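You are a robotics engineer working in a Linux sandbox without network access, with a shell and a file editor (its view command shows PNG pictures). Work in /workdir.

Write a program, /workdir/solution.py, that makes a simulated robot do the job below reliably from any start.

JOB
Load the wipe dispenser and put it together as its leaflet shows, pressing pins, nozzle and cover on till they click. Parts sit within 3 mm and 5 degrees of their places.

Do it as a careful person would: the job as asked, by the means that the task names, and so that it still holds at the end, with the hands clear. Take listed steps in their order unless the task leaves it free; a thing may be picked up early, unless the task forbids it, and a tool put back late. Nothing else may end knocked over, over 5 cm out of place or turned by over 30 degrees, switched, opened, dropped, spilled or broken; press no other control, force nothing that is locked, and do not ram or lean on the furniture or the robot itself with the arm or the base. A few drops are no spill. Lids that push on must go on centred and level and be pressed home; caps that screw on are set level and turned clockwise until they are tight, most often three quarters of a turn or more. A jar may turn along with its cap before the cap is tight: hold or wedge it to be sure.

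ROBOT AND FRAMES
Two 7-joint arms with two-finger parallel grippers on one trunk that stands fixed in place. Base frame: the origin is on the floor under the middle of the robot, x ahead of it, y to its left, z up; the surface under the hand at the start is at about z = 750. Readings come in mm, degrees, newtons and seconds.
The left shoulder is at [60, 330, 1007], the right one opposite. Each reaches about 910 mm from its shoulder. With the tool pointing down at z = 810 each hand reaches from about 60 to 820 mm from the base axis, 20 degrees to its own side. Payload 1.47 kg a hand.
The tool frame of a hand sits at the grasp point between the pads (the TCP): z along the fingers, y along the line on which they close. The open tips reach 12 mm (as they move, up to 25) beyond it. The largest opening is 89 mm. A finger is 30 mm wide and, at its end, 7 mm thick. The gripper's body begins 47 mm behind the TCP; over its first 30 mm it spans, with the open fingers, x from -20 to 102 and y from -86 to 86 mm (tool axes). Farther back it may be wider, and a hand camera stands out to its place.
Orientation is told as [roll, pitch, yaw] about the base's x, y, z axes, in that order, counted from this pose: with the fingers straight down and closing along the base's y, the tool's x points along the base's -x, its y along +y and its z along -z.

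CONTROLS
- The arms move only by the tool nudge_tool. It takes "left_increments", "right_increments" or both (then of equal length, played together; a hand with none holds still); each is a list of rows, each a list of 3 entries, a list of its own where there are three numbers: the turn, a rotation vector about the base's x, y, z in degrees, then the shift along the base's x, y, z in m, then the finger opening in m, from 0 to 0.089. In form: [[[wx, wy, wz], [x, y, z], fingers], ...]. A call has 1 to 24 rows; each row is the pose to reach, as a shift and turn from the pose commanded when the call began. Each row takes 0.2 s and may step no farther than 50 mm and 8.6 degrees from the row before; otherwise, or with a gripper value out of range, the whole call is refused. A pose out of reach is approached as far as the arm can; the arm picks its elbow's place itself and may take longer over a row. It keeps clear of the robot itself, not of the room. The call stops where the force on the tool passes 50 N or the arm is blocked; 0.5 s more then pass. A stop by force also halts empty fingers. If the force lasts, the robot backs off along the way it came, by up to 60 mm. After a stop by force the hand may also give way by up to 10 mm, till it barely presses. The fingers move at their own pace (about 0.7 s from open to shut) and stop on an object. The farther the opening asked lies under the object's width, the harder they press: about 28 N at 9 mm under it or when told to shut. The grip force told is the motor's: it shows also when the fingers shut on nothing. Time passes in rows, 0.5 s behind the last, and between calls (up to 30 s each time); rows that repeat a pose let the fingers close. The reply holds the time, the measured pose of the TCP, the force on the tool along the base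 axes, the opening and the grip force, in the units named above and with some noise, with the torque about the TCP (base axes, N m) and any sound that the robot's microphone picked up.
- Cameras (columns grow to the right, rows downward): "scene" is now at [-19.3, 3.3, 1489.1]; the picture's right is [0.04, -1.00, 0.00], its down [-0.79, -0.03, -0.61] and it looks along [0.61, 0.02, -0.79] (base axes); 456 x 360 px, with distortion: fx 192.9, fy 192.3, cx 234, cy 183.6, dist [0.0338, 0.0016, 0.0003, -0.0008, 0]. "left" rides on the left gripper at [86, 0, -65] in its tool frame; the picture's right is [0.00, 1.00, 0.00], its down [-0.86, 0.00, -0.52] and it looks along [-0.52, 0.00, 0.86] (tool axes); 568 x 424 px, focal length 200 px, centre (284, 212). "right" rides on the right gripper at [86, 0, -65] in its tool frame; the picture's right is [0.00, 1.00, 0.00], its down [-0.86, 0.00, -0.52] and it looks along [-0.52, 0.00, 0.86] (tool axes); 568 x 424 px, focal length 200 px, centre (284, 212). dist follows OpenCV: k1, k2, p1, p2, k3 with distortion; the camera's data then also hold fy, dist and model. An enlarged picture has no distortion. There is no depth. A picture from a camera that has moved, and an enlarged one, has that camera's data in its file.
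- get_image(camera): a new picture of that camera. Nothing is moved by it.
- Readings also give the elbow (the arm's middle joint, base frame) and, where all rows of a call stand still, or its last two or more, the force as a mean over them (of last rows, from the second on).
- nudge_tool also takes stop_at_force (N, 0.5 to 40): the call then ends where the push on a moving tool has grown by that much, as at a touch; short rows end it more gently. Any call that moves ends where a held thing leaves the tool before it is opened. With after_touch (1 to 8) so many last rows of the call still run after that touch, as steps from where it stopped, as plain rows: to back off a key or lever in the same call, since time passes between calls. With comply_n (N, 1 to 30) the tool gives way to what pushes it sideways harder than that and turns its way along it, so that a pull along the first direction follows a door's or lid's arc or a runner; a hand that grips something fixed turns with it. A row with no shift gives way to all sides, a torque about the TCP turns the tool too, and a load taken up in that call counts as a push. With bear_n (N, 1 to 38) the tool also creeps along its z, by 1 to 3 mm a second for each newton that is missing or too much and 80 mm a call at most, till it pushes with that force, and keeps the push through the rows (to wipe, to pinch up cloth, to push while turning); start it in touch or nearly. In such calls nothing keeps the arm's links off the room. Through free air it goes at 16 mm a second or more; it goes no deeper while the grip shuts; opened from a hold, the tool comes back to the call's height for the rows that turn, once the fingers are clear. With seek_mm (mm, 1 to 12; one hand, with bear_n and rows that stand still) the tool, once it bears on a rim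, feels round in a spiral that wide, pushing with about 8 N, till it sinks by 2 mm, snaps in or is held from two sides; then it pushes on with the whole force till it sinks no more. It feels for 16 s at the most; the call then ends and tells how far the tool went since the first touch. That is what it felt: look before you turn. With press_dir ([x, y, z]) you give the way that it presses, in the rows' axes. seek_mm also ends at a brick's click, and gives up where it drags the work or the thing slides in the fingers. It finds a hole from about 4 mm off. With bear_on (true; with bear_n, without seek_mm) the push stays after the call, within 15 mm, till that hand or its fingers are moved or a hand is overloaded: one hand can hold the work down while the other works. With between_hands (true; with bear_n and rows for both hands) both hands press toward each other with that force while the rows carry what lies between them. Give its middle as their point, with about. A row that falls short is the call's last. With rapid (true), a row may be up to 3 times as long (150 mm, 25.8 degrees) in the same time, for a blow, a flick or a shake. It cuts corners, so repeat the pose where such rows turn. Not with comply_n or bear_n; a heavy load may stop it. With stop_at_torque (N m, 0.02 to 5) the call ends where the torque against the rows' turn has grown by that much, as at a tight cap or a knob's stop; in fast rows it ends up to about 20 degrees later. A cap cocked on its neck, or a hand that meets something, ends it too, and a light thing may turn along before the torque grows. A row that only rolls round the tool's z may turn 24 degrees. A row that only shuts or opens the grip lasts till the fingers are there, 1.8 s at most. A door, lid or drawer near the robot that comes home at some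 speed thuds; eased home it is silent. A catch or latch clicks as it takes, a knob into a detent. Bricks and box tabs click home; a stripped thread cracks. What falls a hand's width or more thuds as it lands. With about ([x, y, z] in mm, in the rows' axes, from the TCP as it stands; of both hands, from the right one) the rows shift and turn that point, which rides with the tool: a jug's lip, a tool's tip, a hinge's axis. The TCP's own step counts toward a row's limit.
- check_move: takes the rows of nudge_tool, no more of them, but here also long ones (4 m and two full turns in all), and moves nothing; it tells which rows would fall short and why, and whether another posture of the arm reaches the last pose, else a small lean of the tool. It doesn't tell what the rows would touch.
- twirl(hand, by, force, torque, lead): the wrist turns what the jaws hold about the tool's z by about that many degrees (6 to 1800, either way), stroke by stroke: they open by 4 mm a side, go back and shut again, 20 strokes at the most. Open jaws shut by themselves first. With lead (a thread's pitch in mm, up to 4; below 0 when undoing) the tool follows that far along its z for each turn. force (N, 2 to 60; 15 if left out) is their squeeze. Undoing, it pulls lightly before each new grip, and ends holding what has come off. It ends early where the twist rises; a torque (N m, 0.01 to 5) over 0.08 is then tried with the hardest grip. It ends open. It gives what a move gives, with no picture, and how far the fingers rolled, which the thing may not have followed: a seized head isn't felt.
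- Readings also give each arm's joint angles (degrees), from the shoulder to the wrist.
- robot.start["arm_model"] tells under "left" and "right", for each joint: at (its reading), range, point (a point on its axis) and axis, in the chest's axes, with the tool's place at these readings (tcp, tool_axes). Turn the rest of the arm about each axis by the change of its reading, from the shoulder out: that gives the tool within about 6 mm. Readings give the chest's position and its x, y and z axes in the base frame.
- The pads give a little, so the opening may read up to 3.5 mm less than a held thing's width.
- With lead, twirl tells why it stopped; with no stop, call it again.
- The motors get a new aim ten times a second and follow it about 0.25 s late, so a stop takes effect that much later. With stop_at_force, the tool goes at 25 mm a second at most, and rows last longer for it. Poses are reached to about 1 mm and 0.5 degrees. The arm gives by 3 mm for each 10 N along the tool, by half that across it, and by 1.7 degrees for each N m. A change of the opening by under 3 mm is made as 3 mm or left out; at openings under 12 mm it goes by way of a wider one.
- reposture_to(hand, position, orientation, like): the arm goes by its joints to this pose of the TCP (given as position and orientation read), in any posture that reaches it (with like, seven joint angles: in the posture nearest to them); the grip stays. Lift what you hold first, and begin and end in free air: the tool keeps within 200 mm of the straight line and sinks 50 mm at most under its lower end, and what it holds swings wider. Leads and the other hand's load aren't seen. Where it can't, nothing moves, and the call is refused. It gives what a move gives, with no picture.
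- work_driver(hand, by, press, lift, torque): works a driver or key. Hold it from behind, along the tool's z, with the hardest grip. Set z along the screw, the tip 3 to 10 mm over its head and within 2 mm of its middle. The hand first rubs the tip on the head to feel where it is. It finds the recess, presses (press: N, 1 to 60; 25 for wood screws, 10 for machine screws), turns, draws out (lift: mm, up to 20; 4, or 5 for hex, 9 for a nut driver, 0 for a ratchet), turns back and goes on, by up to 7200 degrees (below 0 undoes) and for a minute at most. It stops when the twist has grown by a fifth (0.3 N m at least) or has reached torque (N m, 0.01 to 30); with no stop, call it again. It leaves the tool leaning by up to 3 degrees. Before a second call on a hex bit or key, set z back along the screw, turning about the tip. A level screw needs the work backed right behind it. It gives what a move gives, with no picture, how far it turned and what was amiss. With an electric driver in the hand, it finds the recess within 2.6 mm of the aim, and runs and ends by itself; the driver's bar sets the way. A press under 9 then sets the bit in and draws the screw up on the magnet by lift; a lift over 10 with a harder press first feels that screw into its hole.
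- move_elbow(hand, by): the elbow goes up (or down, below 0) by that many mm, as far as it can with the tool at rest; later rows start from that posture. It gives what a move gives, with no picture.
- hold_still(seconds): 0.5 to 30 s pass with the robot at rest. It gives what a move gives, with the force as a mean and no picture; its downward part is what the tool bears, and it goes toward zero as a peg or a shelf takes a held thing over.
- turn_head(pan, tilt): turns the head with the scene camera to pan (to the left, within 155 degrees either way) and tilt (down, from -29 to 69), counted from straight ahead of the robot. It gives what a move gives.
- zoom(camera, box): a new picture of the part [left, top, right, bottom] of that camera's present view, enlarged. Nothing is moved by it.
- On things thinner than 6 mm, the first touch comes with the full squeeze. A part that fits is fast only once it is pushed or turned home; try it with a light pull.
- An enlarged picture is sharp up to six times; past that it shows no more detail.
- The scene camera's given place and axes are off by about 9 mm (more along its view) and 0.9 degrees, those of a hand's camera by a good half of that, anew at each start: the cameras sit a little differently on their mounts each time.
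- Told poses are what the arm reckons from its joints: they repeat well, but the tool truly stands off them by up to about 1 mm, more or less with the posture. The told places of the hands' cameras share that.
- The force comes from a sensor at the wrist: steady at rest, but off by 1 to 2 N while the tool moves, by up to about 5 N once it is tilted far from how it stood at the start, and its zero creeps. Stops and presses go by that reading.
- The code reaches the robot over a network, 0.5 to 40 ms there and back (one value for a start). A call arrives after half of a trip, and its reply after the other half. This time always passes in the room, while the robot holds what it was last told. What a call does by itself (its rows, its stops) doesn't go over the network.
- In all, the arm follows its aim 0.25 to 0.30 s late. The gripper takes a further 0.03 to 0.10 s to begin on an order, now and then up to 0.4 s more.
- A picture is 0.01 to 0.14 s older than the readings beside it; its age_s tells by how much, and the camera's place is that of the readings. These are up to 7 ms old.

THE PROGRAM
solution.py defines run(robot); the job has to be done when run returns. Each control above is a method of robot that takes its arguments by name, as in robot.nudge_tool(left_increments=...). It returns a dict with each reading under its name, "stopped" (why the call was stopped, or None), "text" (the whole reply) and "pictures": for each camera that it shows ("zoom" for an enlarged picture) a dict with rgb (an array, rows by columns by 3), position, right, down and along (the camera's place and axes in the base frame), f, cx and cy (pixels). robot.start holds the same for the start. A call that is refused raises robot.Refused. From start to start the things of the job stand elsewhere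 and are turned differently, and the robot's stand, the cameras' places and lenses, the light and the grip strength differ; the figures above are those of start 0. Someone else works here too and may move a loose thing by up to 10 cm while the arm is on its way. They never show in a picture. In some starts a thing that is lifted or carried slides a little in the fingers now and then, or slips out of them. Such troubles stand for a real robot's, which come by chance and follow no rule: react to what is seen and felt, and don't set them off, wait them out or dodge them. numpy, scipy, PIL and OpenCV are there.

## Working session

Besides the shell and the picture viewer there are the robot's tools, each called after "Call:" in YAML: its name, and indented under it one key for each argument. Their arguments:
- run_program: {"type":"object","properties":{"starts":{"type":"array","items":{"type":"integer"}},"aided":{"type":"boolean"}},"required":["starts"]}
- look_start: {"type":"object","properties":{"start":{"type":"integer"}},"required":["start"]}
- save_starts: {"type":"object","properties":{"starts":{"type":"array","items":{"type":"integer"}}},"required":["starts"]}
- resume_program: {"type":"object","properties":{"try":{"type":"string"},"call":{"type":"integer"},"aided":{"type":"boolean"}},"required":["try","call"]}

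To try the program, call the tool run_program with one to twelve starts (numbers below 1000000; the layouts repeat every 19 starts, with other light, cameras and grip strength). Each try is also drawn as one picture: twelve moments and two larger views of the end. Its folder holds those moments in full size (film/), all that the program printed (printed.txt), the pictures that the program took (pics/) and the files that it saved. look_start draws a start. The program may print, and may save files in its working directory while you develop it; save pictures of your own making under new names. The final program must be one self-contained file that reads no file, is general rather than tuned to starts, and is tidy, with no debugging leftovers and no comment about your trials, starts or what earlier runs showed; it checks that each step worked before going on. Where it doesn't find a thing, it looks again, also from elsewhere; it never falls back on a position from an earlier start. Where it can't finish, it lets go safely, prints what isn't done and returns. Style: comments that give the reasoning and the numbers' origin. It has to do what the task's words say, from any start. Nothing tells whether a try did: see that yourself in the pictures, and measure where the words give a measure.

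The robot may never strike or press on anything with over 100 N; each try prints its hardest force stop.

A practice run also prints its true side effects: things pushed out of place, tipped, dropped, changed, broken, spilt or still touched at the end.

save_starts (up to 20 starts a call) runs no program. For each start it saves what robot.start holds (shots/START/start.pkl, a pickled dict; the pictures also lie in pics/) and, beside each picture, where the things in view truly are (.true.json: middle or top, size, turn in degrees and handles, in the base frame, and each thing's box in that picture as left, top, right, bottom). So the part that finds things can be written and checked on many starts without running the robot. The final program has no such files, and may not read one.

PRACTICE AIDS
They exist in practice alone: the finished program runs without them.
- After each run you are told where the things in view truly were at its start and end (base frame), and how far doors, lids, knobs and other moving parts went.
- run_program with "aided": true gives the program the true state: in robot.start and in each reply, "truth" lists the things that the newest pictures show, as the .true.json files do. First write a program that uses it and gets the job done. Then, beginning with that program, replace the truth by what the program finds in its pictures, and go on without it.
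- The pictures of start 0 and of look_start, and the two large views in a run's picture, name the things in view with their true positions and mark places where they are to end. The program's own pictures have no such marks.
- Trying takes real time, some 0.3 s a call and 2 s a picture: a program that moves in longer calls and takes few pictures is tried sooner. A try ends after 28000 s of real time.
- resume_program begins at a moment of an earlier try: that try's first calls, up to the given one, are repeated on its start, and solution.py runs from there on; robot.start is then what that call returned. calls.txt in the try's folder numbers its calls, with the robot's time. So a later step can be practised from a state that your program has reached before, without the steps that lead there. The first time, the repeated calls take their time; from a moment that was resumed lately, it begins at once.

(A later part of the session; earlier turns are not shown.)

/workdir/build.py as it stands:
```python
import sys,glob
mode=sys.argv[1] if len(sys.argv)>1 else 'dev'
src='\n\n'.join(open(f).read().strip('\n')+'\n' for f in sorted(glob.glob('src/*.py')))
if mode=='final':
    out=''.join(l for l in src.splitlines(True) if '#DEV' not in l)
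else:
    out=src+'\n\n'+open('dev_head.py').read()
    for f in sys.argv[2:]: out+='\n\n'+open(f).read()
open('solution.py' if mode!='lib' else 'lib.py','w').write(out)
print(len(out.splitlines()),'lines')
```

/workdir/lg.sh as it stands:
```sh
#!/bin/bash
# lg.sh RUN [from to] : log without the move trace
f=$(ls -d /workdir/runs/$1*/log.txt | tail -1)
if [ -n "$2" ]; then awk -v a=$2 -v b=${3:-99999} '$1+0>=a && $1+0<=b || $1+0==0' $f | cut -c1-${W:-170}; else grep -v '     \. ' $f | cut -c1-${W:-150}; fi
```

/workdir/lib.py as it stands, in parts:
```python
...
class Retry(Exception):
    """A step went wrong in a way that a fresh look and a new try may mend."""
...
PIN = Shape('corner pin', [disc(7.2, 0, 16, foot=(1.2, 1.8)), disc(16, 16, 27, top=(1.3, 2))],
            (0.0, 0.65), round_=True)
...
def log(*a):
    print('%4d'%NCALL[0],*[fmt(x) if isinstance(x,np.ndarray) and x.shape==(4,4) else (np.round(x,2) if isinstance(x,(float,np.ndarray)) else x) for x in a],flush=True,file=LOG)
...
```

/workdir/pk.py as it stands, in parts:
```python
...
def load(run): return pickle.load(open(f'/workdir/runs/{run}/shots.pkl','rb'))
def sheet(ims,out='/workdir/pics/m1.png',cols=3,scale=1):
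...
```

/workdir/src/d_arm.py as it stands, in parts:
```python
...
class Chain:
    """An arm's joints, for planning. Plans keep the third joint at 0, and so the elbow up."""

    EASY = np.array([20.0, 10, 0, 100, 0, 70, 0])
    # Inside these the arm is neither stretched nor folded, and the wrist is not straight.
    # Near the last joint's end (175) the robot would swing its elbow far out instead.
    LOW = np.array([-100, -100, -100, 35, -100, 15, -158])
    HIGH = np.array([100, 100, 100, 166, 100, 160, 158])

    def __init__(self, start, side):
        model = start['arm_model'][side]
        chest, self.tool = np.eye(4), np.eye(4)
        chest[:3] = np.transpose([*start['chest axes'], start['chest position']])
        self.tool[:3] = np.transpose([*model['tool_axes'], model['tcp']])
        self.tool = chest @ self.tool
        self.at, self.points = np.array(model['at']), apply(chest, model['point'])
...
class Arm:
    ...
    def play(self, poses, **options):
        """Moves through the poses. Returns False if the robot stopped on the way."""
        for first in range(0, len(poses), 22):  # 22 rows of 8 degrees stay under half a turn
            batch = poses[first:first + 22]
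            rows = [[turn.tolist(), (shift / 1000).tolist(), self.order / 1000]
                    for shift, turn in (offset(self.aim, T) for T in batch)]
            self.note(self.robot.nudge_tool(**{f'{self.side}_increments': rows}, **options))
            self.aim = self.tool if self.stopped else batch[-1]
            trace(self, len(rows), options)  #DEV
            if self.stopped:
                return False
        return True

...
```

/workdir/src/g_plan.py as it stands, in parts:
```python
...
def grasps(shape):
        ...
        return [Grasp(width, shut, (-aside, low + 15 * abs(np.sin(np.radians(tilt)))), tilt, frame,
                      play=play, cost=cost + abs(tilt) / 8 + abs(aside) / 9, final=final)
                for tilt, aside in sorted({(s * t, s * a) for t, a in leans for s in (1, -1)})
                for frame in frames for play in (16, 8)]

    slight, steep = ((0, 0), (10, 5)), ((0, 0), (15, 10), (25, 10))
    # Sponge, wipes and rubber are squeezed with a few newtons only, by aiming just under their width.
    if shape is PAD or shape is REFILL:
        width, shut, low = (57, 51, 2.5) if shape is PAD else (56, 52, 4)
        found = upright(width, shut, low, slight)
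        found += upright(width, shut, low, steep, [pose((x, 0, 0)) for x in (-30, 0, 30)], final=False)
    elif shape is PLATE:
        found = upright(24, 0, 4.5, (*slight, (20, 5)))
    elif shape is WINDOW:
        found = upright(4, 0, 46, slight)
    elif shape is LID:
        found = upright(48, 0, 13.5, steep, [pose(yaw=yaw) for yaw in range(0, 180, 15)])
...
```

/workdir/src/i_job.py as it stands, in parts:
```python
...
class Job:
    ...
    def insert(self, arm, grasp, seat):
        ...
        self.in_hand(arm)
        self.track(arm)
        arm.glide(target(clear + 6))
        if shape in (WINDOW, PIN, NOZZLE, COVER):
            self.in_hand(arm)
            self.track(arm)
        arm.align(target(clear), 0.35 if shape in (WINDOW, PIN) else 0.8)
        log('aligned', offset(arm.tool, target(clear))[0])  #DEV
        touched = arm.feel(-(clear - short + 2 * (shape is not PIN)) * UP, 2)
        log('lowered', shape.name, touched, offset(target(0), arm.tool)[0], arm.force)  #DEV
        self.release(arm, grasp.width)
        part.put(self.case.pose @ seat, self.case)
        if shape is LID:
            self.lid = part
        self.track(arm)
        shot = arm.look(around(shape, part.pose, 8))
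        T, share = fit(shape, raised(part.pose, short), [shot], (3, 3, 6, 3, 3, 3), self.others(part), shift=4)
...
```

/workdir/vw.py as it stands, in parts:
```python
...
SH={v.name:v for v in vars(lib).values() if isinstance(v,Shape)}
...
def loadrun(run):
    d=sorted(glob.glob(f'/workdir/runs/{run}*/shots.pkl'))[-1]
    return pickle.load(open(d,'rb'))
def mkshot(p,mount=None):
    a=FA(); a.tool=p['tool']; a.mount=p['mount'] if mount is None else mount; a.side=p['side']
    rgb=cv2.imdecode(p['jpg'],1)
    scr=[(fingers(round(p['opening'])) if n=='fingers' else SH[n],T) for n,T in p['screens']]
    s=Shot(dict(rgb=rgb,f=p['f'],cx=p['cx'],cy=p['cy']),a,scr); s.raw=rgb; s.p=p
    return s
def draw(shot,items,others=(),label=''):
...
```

```bash
cd /workdir; python3 - <<'E'
p='src/d_arm.py'; s=open(p).read()
s=s.replace("HIGH = np.array([100, 100, 100, 166, 100, 160, 158])","HIGH = np.array([57, 100, 100, 177, 100, 160, 158])")
s=s.replace("""    # Inside these the arm is neither stretched nor folded, and the wrist is not straight.
""","""    # Inside these the arm keeps off the head, is not stretched, and has its wrist bent.
""")
s=s.replace("""            self.aim = self.tool
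            raise Retry(f'the {self.side} arm fell""","""            self.aim = self.tool
            log(self.text)  #DEV
            raise Retry(f'the {self.side} arm fell""")
open(p,'w').write(s)
p='src/g_plan.py'; s=open(p).read()
s=s.replace("(56, 52, 4)","(56, 53, 4)")
open(p,'w').write(s)
p='src/i_job.py'; s=open(p).read()
s=s.replace("2 * (shape is not PIN)","3.5 * (shape is not PIN)")
open(p,'w').write(s)
E
cat > res.sh <<'E'
#!/bin/bash
# res.sh RUN K [LAST] [extra.py] : build for resuming at state K; prints the call number
d=$(ls -d /workdir/runs/$1* | tail -1); cd /workdir
[ -f $d/state00.pkl ] || cp $(ls /workdir/runs/*_${d##*_}/state00.pkl | tail -1) $d/
echo "RESUME=('$d',$2); LAST=${3:-13}" > /tmp/res.py; python3 build.py dev x_run.py /tmp/res.py $4 >/dev/null
python3 -c "import pickle;print('$d',pickle.load(open('$d/state%02d.pkl'%$2,'rb'))['ncall'])"
E
chmod +x res.sh; ./res.sh 015 2
```

```text
/workdir/runs/015_start7 101
```

Call:
resume_program:
  try: "015_start7"
  call: 101
  aided: true

```text
start 7: the program ran to its end; ended at 227 s after 66 calls; force stops 0; side effects: none; picture: runs/017_start7/film.png
truly, at the start (base frame, mm): moisture pad middle [560.0, 225.0, 775.0], turned -90.0 degrees; wipe refill middle [478.0, 178.0, 770.0], turned 102.0 degrees; wipe refill middle [340.0, 296.0, 770.0], turned 66.0 degrees; weight plate middle [353.0, 41.0, 769.0], turned -132.0 degrees; side window middle [455.0, 376.0, 792.0], turned 0.0 degrees; side window middle [455.0, 336.0, 792.0], turned 0.0 degrees; dispenser lid middle [550.0, -215.0, 773.0], turned -90.0 degrees; corner pin middle [463.0, -372.0, 770.0], turned 60.0 degrees; corner pin middle [335.0, -268.0, 770.0], turned -142.0 degrees; corner pin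 middle [375.0, -89.0, 770.0], turned 131.0 degrees; corner pin middle [315.0, -227.0, 770.0], turned 102.0 degrees; nozzle middle [390.0, -168.0, 770.0], turned 45.0 degrees; nozzle cover middle [404.0, -372.0, 775.0], turned -7.0 degrees; dispenser case middle [500.0, 10.0, 798.0], turned -90.0 degrees; dispenser parts board middle [455.0, 10.0, 764.0], turned -90.0 degrees; dispenser leaflet middle [721.0, 50.0, 883.0], turned -90.0 degrees
truly, at the end (base frame, mm): wipe refill middle [501.0, 9.0, 792.0], turned 90.0 degrees; wipe refill middle [500.0, 9.0, 808.0], turned 90.0 degrees; weight plate middle [500.0, 9.0, 823.0], turned -90.0 degrees; side window middle [455.0, 375.0, 792.0], turned 0.0 degrees; side window middle [451.0, 333.0, 792.0], turned 0.0 degrees; dispenser lid middle [550.0, -215.0, 773.0], turned -90.0 degrees; corner pin middle [465.0, -373.0, 770.0], turned -29.0 degrees; corner pin middle [336.0, -269.0, 770.0], turned -53.0 degrees; corner pin middle [373.0, -90.0, 770.0], turned -139.0 degrees; corner pin middle [312.0, -227.0, 770.0], turned -168.0 degrees; nozzle middle [390.0, -168.0, 770.0], turned 45.0 degrees; nozzle cover middle [404.0, -372.0, 775.0], turned -7.0 degrees; dispenser case middle [500.0, 10.0, 798.0], turned -90.0 degrees; dispenser parts board middle [455.0, 10.0, 764.0], turned -90.0 degrees; dispenser leaflet middle [721.0, 50.0, 883.0], turned -90.0 degrees
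CRASH
```

```bash
cd /workdir; ./lg.sh 017
```

```text
 102 STATE 2
 102 pick wipe refill left [352.5 323.0 792.0 | -0.0 -25.0 -114.1] 56 72 False
 105 far [340.3 295.9 761.9 | -0.0 -0.2 65.9] 1.0
 107 near [340.3 296.1 762.1 | -0.0 -0.2 65.9] 0.98
 110 gripped 55.9 8.2 [-0.21  0.11 -0.33]
 117 staged [377.4 210.2 761.7 | 0.0 0.0 -179.8]
 117 pick wipe refill left [376.2 210.2 789.9 | 0.0 -10.0 -179.8] 56 72 True
 119 far [377.4 210.3 762.0 | 0.0 0.0 179.9] 1.0
 121 near [377.3 210.3 762.0 | 0.0 0.1 179.9] 1.0
 124 gripped 55.9 8.5 [ 0.43  0.2  -0.42]
 129 in hand [1.4 0.3 1.5 | 0.2 -0.2 0.3] shift [ 0.28  0.97 -1.77] 0.74
 130 track [500.3 10.0 762.3 | 0.0 0.0 -90.2] 0.99
 132 aligned [ 0.22 -0.25  0.04]
 133 lowered wipe refill True [0.47 0.13 0.76] [ 0.2 -1.5  1. ]
 136 track [500.0 9.9 762.2 | -0.0 0.1 -90.1] 0.99
 137 check [0.3 0.4 37.4 | 0.2 -0.5 0.1] 0.99 seat [-0.0 -0.0 38.0 | 0.0 0.0 -0.0]
 137 STATE 3
 137 pick weight plate left [351.2 40.1 791.3 | -0.2 0.0 48.5] 24 40 True
 140 far [353.8 41.5 761.1 | -0.2 0.1 47.9] 0.95
 142 near [354.0 41.7 760.9 | -0.3 -0.1 47.9] 0.94
 145 gripped 23.9 28.0 [-0.08  0.04  0.12]
 150 in hand [0.4 -0.3 -0.8 | 0.1 0.3 0.1] shift [ 0.29 -0.49  0.78] 0.9
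 151 track [500.2 10.0 762.3 | -0.0 -0.1 -90.1] 1.0
 153 aligned [-0.12  0.11 -0.04]
 154 lowered weight plate True [ 0.42 -0.08 -0.96] [ 0.3 -0.5  0.1]
 157 track [500.4 9.9 762.4 | -0.0 -0.1 -90.1] 0.99
 158 check [0.5 0.1 53.4 | -0.2 -0.0 -179.7] 0.92 seat [-0.0 -0.0 54.0 | 0.0 0.0 180.0]
 158 STATE 4
 158 pick side window left [453.7 336.1 834.7 | 0.0 -10.0 -179.8] 4 20 True
 161 far [454.3 335.1 761.7 | -0.2 0.0 -0.2] 0.99
 163 near [454.3 335.2 761.7 | -0.1 -0.0 -0.2] 1.0
 166 gripped 3.9 25.3 [-0.03 -0.07 -0.34]
Traceback (most recent call last):
  File "solution.py", line 1500, in run
    save(job,k); job.step(shape,seat)
                 ~~~~~~~~^^^^^^^^^^^^
  File "solution.py", line 1431, in step
    arm, grasp = self.pick(shape, goal)
                 ~~~~~~~~~^^^^^^^^^^^^^
  File "solution.py", line 1338, in pick
    arm.glide(raised(arm.aim, 40), 10)
    ~~~~~~~~~^^^^^^^^^^^^^^^^^^^^^^^^^
  File "solution.py", line 660, in glide
    self.follow(line(self.aim, target, step))
    ~~~~~~~~~~~^^^^^^^^^^^^^^^^^^^^^^^^^^^^^^
  File "solution.py", line 649, in follow
    raise Retry(f'the {self.side} arm was stopped: {self.stopped}')
<run_path>.Retry: the left arm was stopped: stopped in row 6 (left hand): the held thing left the tool; the commanded pose is now the measured one
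 167 real 83.07
```

```bash
cd /workdir; ./lg.sh 017 164 167 | grep '     \. '; python3 build.py lib >/dev/null; python3 - <<'E'
from vw import *
D=loadrun('017')['shots']
ims=[]
for p in D:
    if p['call'] in (129,142,150,158,161,163):
        s=mkshot(p); ims.append(draw(s,[(SH[n],T) for n,T,q in p['marks'][-1:]],label='%d %s'%(p['call'],[round(q,2) for _,_,q in p['marks']])))
sheet(ims,cols=3,scale=1)
E
```

```text
 164      . l 3  [457.4 335.3 854.4 | 0.0 -10.1 -180.0] F [ 0.01 -0.2  -0.15] w 20.5 0.2 q [3, 3, -4, 132, 0, 55, -1] 
 165      . l 7 {'stop_at_force': 4.0} [453.6 335.4 835.0 | 0.0 -10.1 -180.0] F [ 0.  -0.2 -0.2] w 20.5 0.1 q [3, 5, -4, 134, 0, 52, -1] 
 166      . l 4  [453.6 335.4 835.1 | 0.0 -10.1 179.5] F [ 0.11 -0.14 -0.02] w 3.9 25.3 q [3, 5, -4, 134, 0, 52, -1] 
 167      . l 6  [453.5 335.2 875.5 | 0.0 -10.0 179.5] F [-0.04  0.1   0.12] w 0.0 20.3 q [3, 0, -4, 131, 0, 59, -1] stopped in row 6 (left hand): the held thing left the
```

View /workdir/pics/m1.png

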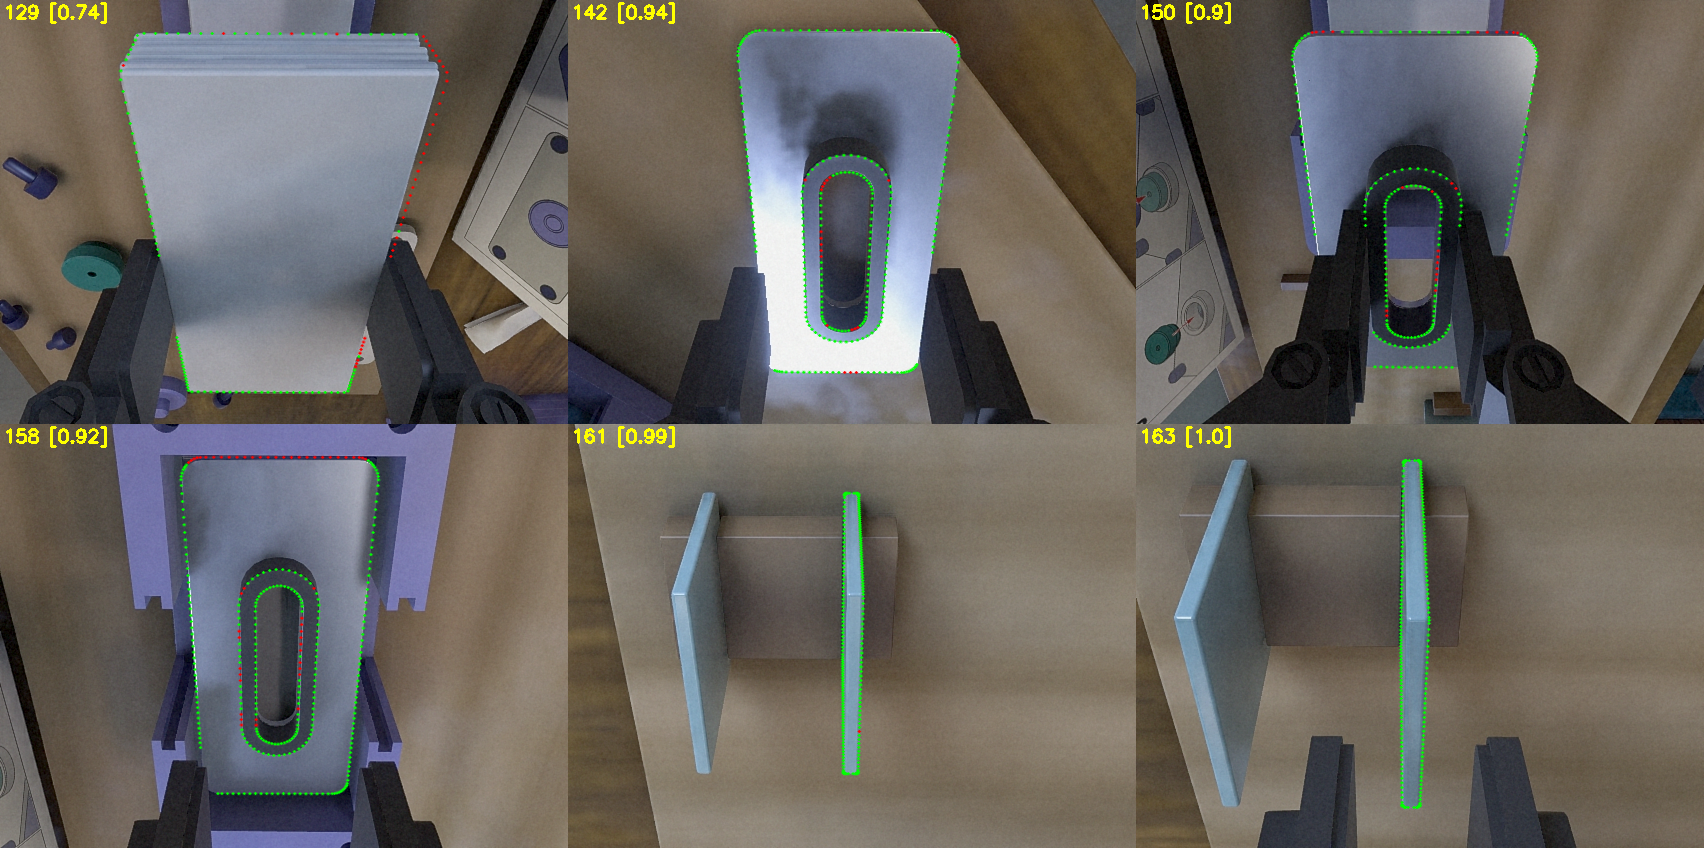

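```bash
cd /workdir && ls && wc -l src/*.py && cat src/a_base.py src/b_shapes.py
```

```text
build.py
cal0.py
cal1.py
cal_l0.npy
cal_r0.npy
col.py
dev_head.py
kin0.py
lg.sh
lib.py
lib0.py
mont.py
pics
pk.py
res.sh
runs
shots
solution.py
src
start0
t1.py
t_col.py
t_det.py
t_plan.py
vw.py
x_run.py
x_survey.py
x_t.py
   78 src/a_base.py
  233 src/b_shapes.py
  226 src/c_vision.py
  175 src/d_arm.py
  151 src/e_scene.py
   88 src/f_find.py
  173 src/g_plan.py
  129 src/h_eyes.py
  177 src/i_job.py
 1430 total
"""Loads and assembles the wipe dispenser in the order of its leaflet:
pad, two refills, weight plate, two windows, lid, four pins, nozzle, cover.

Every part goes through the same cycle: find it by colour, fit its model to the
edges in enlarged pictures, plan a grasp that is free at both ends, measure how
it lies in the hand, set it in by touch, and look whether it sits.
Units are mm, degrees and N; poses are 4x4 matrices in the base frame.
"""
import copy
import itertools
from functools import cached_property, lru_cache

import cv2
import numpy as np
from scipy.spatial import ConvexHull
from scipy.spatial.transform import Rotation


class Retry(Exception):
    """A step went wrong in a way that a fresh look and a new try may mend."""


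# ---------------------------------------------------------------- poses

UP = np.array([0.0, 0.0, 1.0])


def pose(at=(0, 0, 0), roll=0, pitch=0, yaw=0):
    out = np.eye(4)
    out[:3, :3] = Rotation.from_euler('xyz', [roll, pitch, yaw], degrees=True).as_matrix()
    out[:3, 3] = at
    return out


def apply(T, points):
    return np.asarray(points, float) @ T[:3, :3].T + T[:3, 3]


def inverse(T):
    out = np.eye(4)
    out[:3, :3] = T[:3, :3].T
    out[:3, 3] = -T[:3, 3] @ T[:3, :3]
    return out


def moved(T, shift=(0, 0, 0), turn=(0, 0, 0)):
    """T shifted along, and turned in place about, the base's axes (turn: rotation vector)."""
    out = T.copy()
    out[:3, :3] = Rotation.from_rotvec(np.radians(turn)).as_matrix() @ T[:3, :3]
    out[:3, 3] += shift
    return out


def offset(A, B):
    """The shift and turn for which moved(A, shift, turn) is B."""
    turn = Rotation.from_matrix(B[:3, :3] @ A[:3, :3].T).as_rotvec(degrees=True)
    return B[:3, 3] - A[:3, 3], turn


def raised(T, height):
    return moved(T, height * UP)


def norm(v):
    return float(np.linalg.norm(v))


def angle(u, v):
    return float(np.degrees(np.arccos(np.clip(np.dot(u, v) / norm(u) / norm(v), -1, 1))))


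def heading(v):
    return float(np.degrees(np.arctan2(v[1], v[0])))


DOWN = pose(pitch=180)  # the tool's axes at the told orientation [0, 0, 0]


# ---------------------------------------------------------------- shapes

def outline(length, width, radius=0.0, at=(0, 0), z=0.0):
    """Corners of a level rounded rectangle, counter-clockwise; a circle at the largest radius."""
    points = []
    for k, (sx, sy) in enumerate(((1, 1), (-1, 1), (-1, -1), (1, -1))):
        for a in np.radians(90 * k + np.linspace(0, 90, 11 if radius else 1)):
            points.append((at[0] + sx * (length / 2 - radius) + radius * np.cos(a),
                           at[1] + sy * (width / 2 - radius) + radius * np.sin(a), z))
    points = np.array(points)
    return points[np.linalg.norm(points - np.roll(points, 1, 0), axis=1) > 1e-6]


def circle(diameter, z, at=(0, 0)):
    return outline(diameter, diameter, diameter / 2, at, z)


def along_edge(a, b, spacing):
    """Evenly spread samples of the edge a-b: points, directions and the length of each."""
    length = norm(b - a)
    n = int(np.ceil(length / spacing))
    return (a + np.outer((np.arange(n) + 0.5) / n, b - a),
            np.tile((b - a) / length, (n, 1)), np.full(n, length / n))


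class Block:
    """An upright prism with rounded corners; foot and top are chamfers as (inward, upward)."""

    def __init__(self, length, width, low, high, radius=0.0, at=(0, 0), foot=(0, 0), top=(0, 0)):
        self.centre = np.array([at[0], at[1], (low + high) / 2])
        self.half = np.array([length, width, high - low]) / 2
        self.radius = radius
        self.levels = {(foot[0], low), (0, low + foot[1]), (0, high - top[1]), (top[0], high)}

    @cached_property
    def hull(self):
        return ConvexHull(np.vstack([
            outline(*(2 * self.half[:2] - 2 * inset), max(self.radius - inset, 0), self.centre, z)
            for inset, z in sorted(self.levels)]))

    @cached_property
    def planes(self):
        return np.unique(self.hull.equations.round(6), axis=0)

    def edges(self, spacing):
        """Samples of all edges, each with the normals of the two faces that meet there."""
        hull = self.hull
        for i, (corners, others) in enumerate(zip(hull.simplices, hull.neighbors)):
            for k, j in enumerate(others):
                n0, n1 = hull.equations[i, :3], hull.equations[j, :3]
                if i < j and n0 @ n1 < 0.9999:
                    p, t, w = along_edge(*hull.points[np.delete(corners, k)], spacing)
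                    yield p, t, w, np.tile(n0, (len(p), 1)), np.tile(n1, (len(p), 1))

    def distance(self, points):
        """Signed distance of points from the block, leaving the chamfers aside."""
        q = np.abs(points - self.centre) - self.half
        a, b = q[..., 0] + self.radius, q[..., 1] + self.radius
        side = (np.hypot(np.maximum(a, 0), np.maximum(b, 0))
                + np.minimum(np.maximum(a, b), 0) - self.radius)
        return (np.hypot(np.maximum(side, 0), np.maximum(q[..., 2], 0))
                + np.minimum(np.maximum(side, q[..., 2]), 0))

    def crossing(self, eye, points, grow):
        """Where the rays from eye (0) through points (1) enter the block; inf if they miss."""
        normals, d = self.planes[:, :3], self.planes[:, 3] - grow
        rate = (points - eye) @ normals.T
        rate[np.abs(rate) < 1e-9] = 1e-9
        t = -(normals @ eye + d) / rate
        enter = np.where(rate < 0, t, 0).max(1)
        return np.where(enter < np.where(rate > 0, t, np.inf).min(1), enter, np.inf)

    def skin(self, spacing):
        """Points all over the faces of the block's box."""
        axes = [np.linspace(-h, h, int(np.ceil(2 * h / spacing)) + 1) for h in self.half]
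        grid = np.stack(np.meshgrid(*axes), -1).reshape(-1, 3)
        return self.centre + grid[(np.abs(grid) > self.half - 1e-6).any(1)]


def disc(diameter, low, high, **chamfers):
    return Block(diameter, diameter, low, high, diameter / 2, **chamfers)


class Shape:
    """A rigid thing made of blocks, with its origin under its middle and x along its length.

    tint: its colour as (log R/G, log B/G).  rims: outlines on upward faces that show as
    edges, such as holes."""

    def __init__(self, name, blocks, tint=None, rims=(), round_=False, outlined=True):
        self.name, self.blocks, self.tint, self.rims = name, blocks, tint, rims
        self.round, self.outlined = round_, outlined
        low = np.min([b.centre - b.half for b in blocks], 0)
        high = np.max([b.centre + b.half for b in blocks], 0)
        self.middle, self.size = (low + high) / 2, high - low
        self.span = norm(self.size) / 2
        self.strain = np.eye(3)

    def squashed(self, direction, share):
        """The shape as it looks when pressed to that share of its width along a direction."""
        shape = copy.copy(self)
        shape.strain = np.eye(3) - (1 - share) * np.outer(direction, direction)
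        return shape

    @cached_property
    def samples(self):
        """Points, directions, lengths and face normals of the edges, and which are rims."""
        spacing = self.span / 30
        rows = [e for b in self.blocks for e in b.edges(spacing)] if self.outlined else []
        count = sum(len(e[0]) for e in rows)
        for rim in self.rims:
            for a, b in zip(rim, np.roll(rim, -1, 0)):
                p, t, w = along_edge(a, b, spacing)
                rows.append((p, t, w, np.tile(UP, (len(p), 1)), np.tile(-UP, (len(p), 1))))
        columns = [np.concatenate(c) for c in zip(*rows)]
        return (*columns, np.arange(len(columns[0])) >= count)

    @cached_property
    def corners(self):
        return np.vstack([b.hull.points for b in self.blocks])

    @cached_property
    def skin(self):
        return np.vstack([b.skin(self.span / 5) for b in self.blocks])

    def distance(self, T, points):
        local = apply(inverse(T), points)
        return np.min([b.distance(local) for b in self.blocks], 0)

    def crossing(self, T, eye, points, grow):
        back = inverse(T)
        eye, points = apply(back, eye), apply(back, points)
        return np.min([b.crossing(eye, points, grow) for b in self.blocks], 0)


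# The kit. Sizes and tints were measured in enlarged pictures of a calibrated hand camera.
SIGNS = ((1, 1), (1, -1), (-1, 1), (-1, -1))
HOLES = [(75 * sx, 29 * sy) for sx, sy in SIGNS]
CASE_FLOOR, CASE_TOP, LID_TOP, COLLAR_TOP = 12, 72, 78, 88  # over the case's underside
GROOVE = 36.5  # from the case's middle to that of a window's groove


def wall_rim(side):
    """The top face of one half of the case: an end wall and two stubs with their grooves."""
    outer = outline(168, 84, 10, z=CASE_TOP)
    outer = outer[outer[:, 0] > 0]
    stub = [(24, 42), (24, 38.8), (28, 38.8), (28, 34.2), (24, 34.2), (24, 31), (66, 31)]
    inner = [(x, y, CASE_TOP) for x, y in stub + [(x, -y) for x, y in stub[::-1]]]
    return np.vstack([outer[np.argsort(np.arctan2(outer[:, 1], outer[:, 0]))], inner]) * (side, 1, 1)


CASE = Shape('case', [Block(168, 84, 0, CASE_FLOOR, 10)]
             + [Block(18, 84, 0, CASE_TOP, 8.9, (75 * s, 0)) for s in (1, -1)]
             + [Block(51, 11, 0, CASE_TOP, 0, (49.5 * sx, 36.5 * sy)) for sx, sy in SIGNS],
             (-0.02, 0.47), [wall_rim(1), wall_rim(-1)] + [circle(7.6, CASE_TOP, h) for h in HOLES],
             outlined=False)
PAD = Shape('moisture pad', [Block(127, 57, 0, 10, 1.5, foot=(1, 1), top=(1, 1))], (-0.70, 0.45))
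REFILL = Shape('wipe refill', [Block(123, 55, 0, 16)], (-0.06, 0.10))
PLATE = Shape('weight plate', [Block(124, 56, 0, 3, 6), Block(68, 24, 3, 14, 12)], (-0.07, 0.14),
              [outline(68, 24, 12, z=14), outline(58, 14, 7, z=14)])
WINDOW = Shape('side window', [Block(55, 4, 0, 59, 0.7, foot=(0.6, 0.6), top=(0.6, 0.6))],
               (-0.19, 0.06))
LID = Shape('lid', [Block(168, 84, 6, 12, 10), disc(48, 12, 22, top=(1, 1))]
            + [Block(8, 61, 0, 6, 0, (61.5 * s, 0), foot=(2.5, 3)) for s in (1, -1)],
            (0.03, -0.01), [circle(8.4, 12, h) for h in HOLES])
# A pin stands on its tip: 16 mm of shank under 11 mm of head.
PIN = Shape('corner pin', [disc(7.2, 0, 16, foot=(1.2, 1.8)), disc(16, 16, 27, top=(1.3, 2))],
            (0.0, 0.65), round_=True)
NOZZLE = Shape('nozzle', [disc(31, 0, 8, foot=(1.5, 1.5)), disc(38, 8, 17, top=(1, 1))],
               (-0.81, 0.04), [circle(6, 17)], round_=True)
COVER = Shape('nozzle cover', [disc(48, 0, 14, top=(2, 2)), disc(18, 14, 26, top=(2, 2))],
              (0.01, 0.49), round_=True)

# Fixtures of the parts board, in its frame: origin in the middle of its top, x as the case's.
BOARD_THICKNESS = 12
BOARD = Shape('board', [Block(800, 320, -BOARD_THICKNESS, 0)], (0.2, -0.28))
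CASE_ON_BOARD = pose((0, 45, 0))
RACK = Shape('pin rack', [Block(160, 26, 0, 17)], (0.25, -0.3),
             [circle(8, 17, (x, 0)) for x in (-67.5, -22.5, 22.5, 67.5)], outlined=False)
RACK_ON_BOARD = pose((225, -5, 0))
WINDOWS_ON_BOARD = [pose((x, 0, 0), yaw=90) for x in (-326, -366)]
STANDS = Shape('stands', [Block(72, 40, 0, 12, 0, (-346, 0)), Block(100, 46, 0, 8, 0, (-215, 105))])
# The leaflet leans back by 20 degrees from a line 10 mm behind the board.
LEAFLET = Shape('leaflet', [Block(420, 100, 0, 285, 0, (0, 50))])
LEAFLET_ON_BOARD = pose((-40, 168, -BOARD_THICKNESS), roll=-20)
# Kept out of: the packs and bottles behind the board, and the walls to either side.
CLUTTER = Shape('clutter', [Block(1600, 300, -20, 70, 0, (0, 345)), Block(1600, 300, -20, 260, 0, (0, 450)),
                            Block(200, 2000, -800, 1200, 0, (720, 0)),
                            Block(200, 2000, -800, 1200, 0, (-760, 0))])
TABLE_TOP = 750
TABLE = Shape('table', [Block(3000, 3000, -100, 0)])
SHOULDER = Shape('shoulder', [disc(170, -400, 120)])


def tip_reach(opening):
    """How far the fingertips lie beyond the TCP: they swing on 55 mm links (felt on the board)."""
    return np.sqrt(55 ** 2 - (opening / 2 - 9) ** 2) - 29.7


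@lru_cache(maxsize=None)
def fingers(opening):
    """The moving parts of the gripper in the tool frame, as the other hand's camera shows them."""
    tip, y = tip_reach(opening), opening / 2
    blocks = []
    for s in (1, -1):
        for length, inner, outer, low, high in ((30, 0, 7, -40, 0), (16, 7, 14, -45, -8),
                                                (29, 3, 19, -58, -40), (14, 14, 32, -70, -50),
                                                (14, 30, 52 - max(y - 30, 0) * 0.7, -86, -62)):
            blocks.append(Block(length, outer - inner, tip + low, tip + high, 0,
                                (0, s * (y + (inner + outer) / 2))))
    return Shape('fingers', blocks)


# Palm, its upper part, the box on its back, camera, camera stalk, flange and wrist.
PALM = Shape('palm', [Block(48, 104, -85, -47, 0, (4, 0)), Block(68, 104, -155, -85, 0, (1, 0)),
                      Block(26, 30, -122, -78, 0, (-44, 0)), Block(35, 26, -102, -65, 0, (90, 0)),
                      Block(45, 12, -130, -88, 0, (55, 0)), Block(80, 80, -290, -155)])


@lru_cache(maxsize=None)
def finger_points(opening):
    blocks = fingers(opening).blocks
    points = np.vstack([b.skin(5 if i % 5 < 2 else 10) for i, b in enumerate(blocks)])
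    # The pads' corners are rounded by 3 mm.
    corner = (np.abs(points[:, 0]) > 14.9) & (points[:, 2] > tip_reach(opening) - 0.1)
    points[corner] -= 0.9 * np.column_stack(
        [np.sign(points[corner, 0]), np.zeros(corner.sum()), np.ones(corner.sum())])
    return points


PALM_POINTS = np.vstack([b.skin(20 if b.centre[2] < -110 else 10) for b in PALM.blocks])
```

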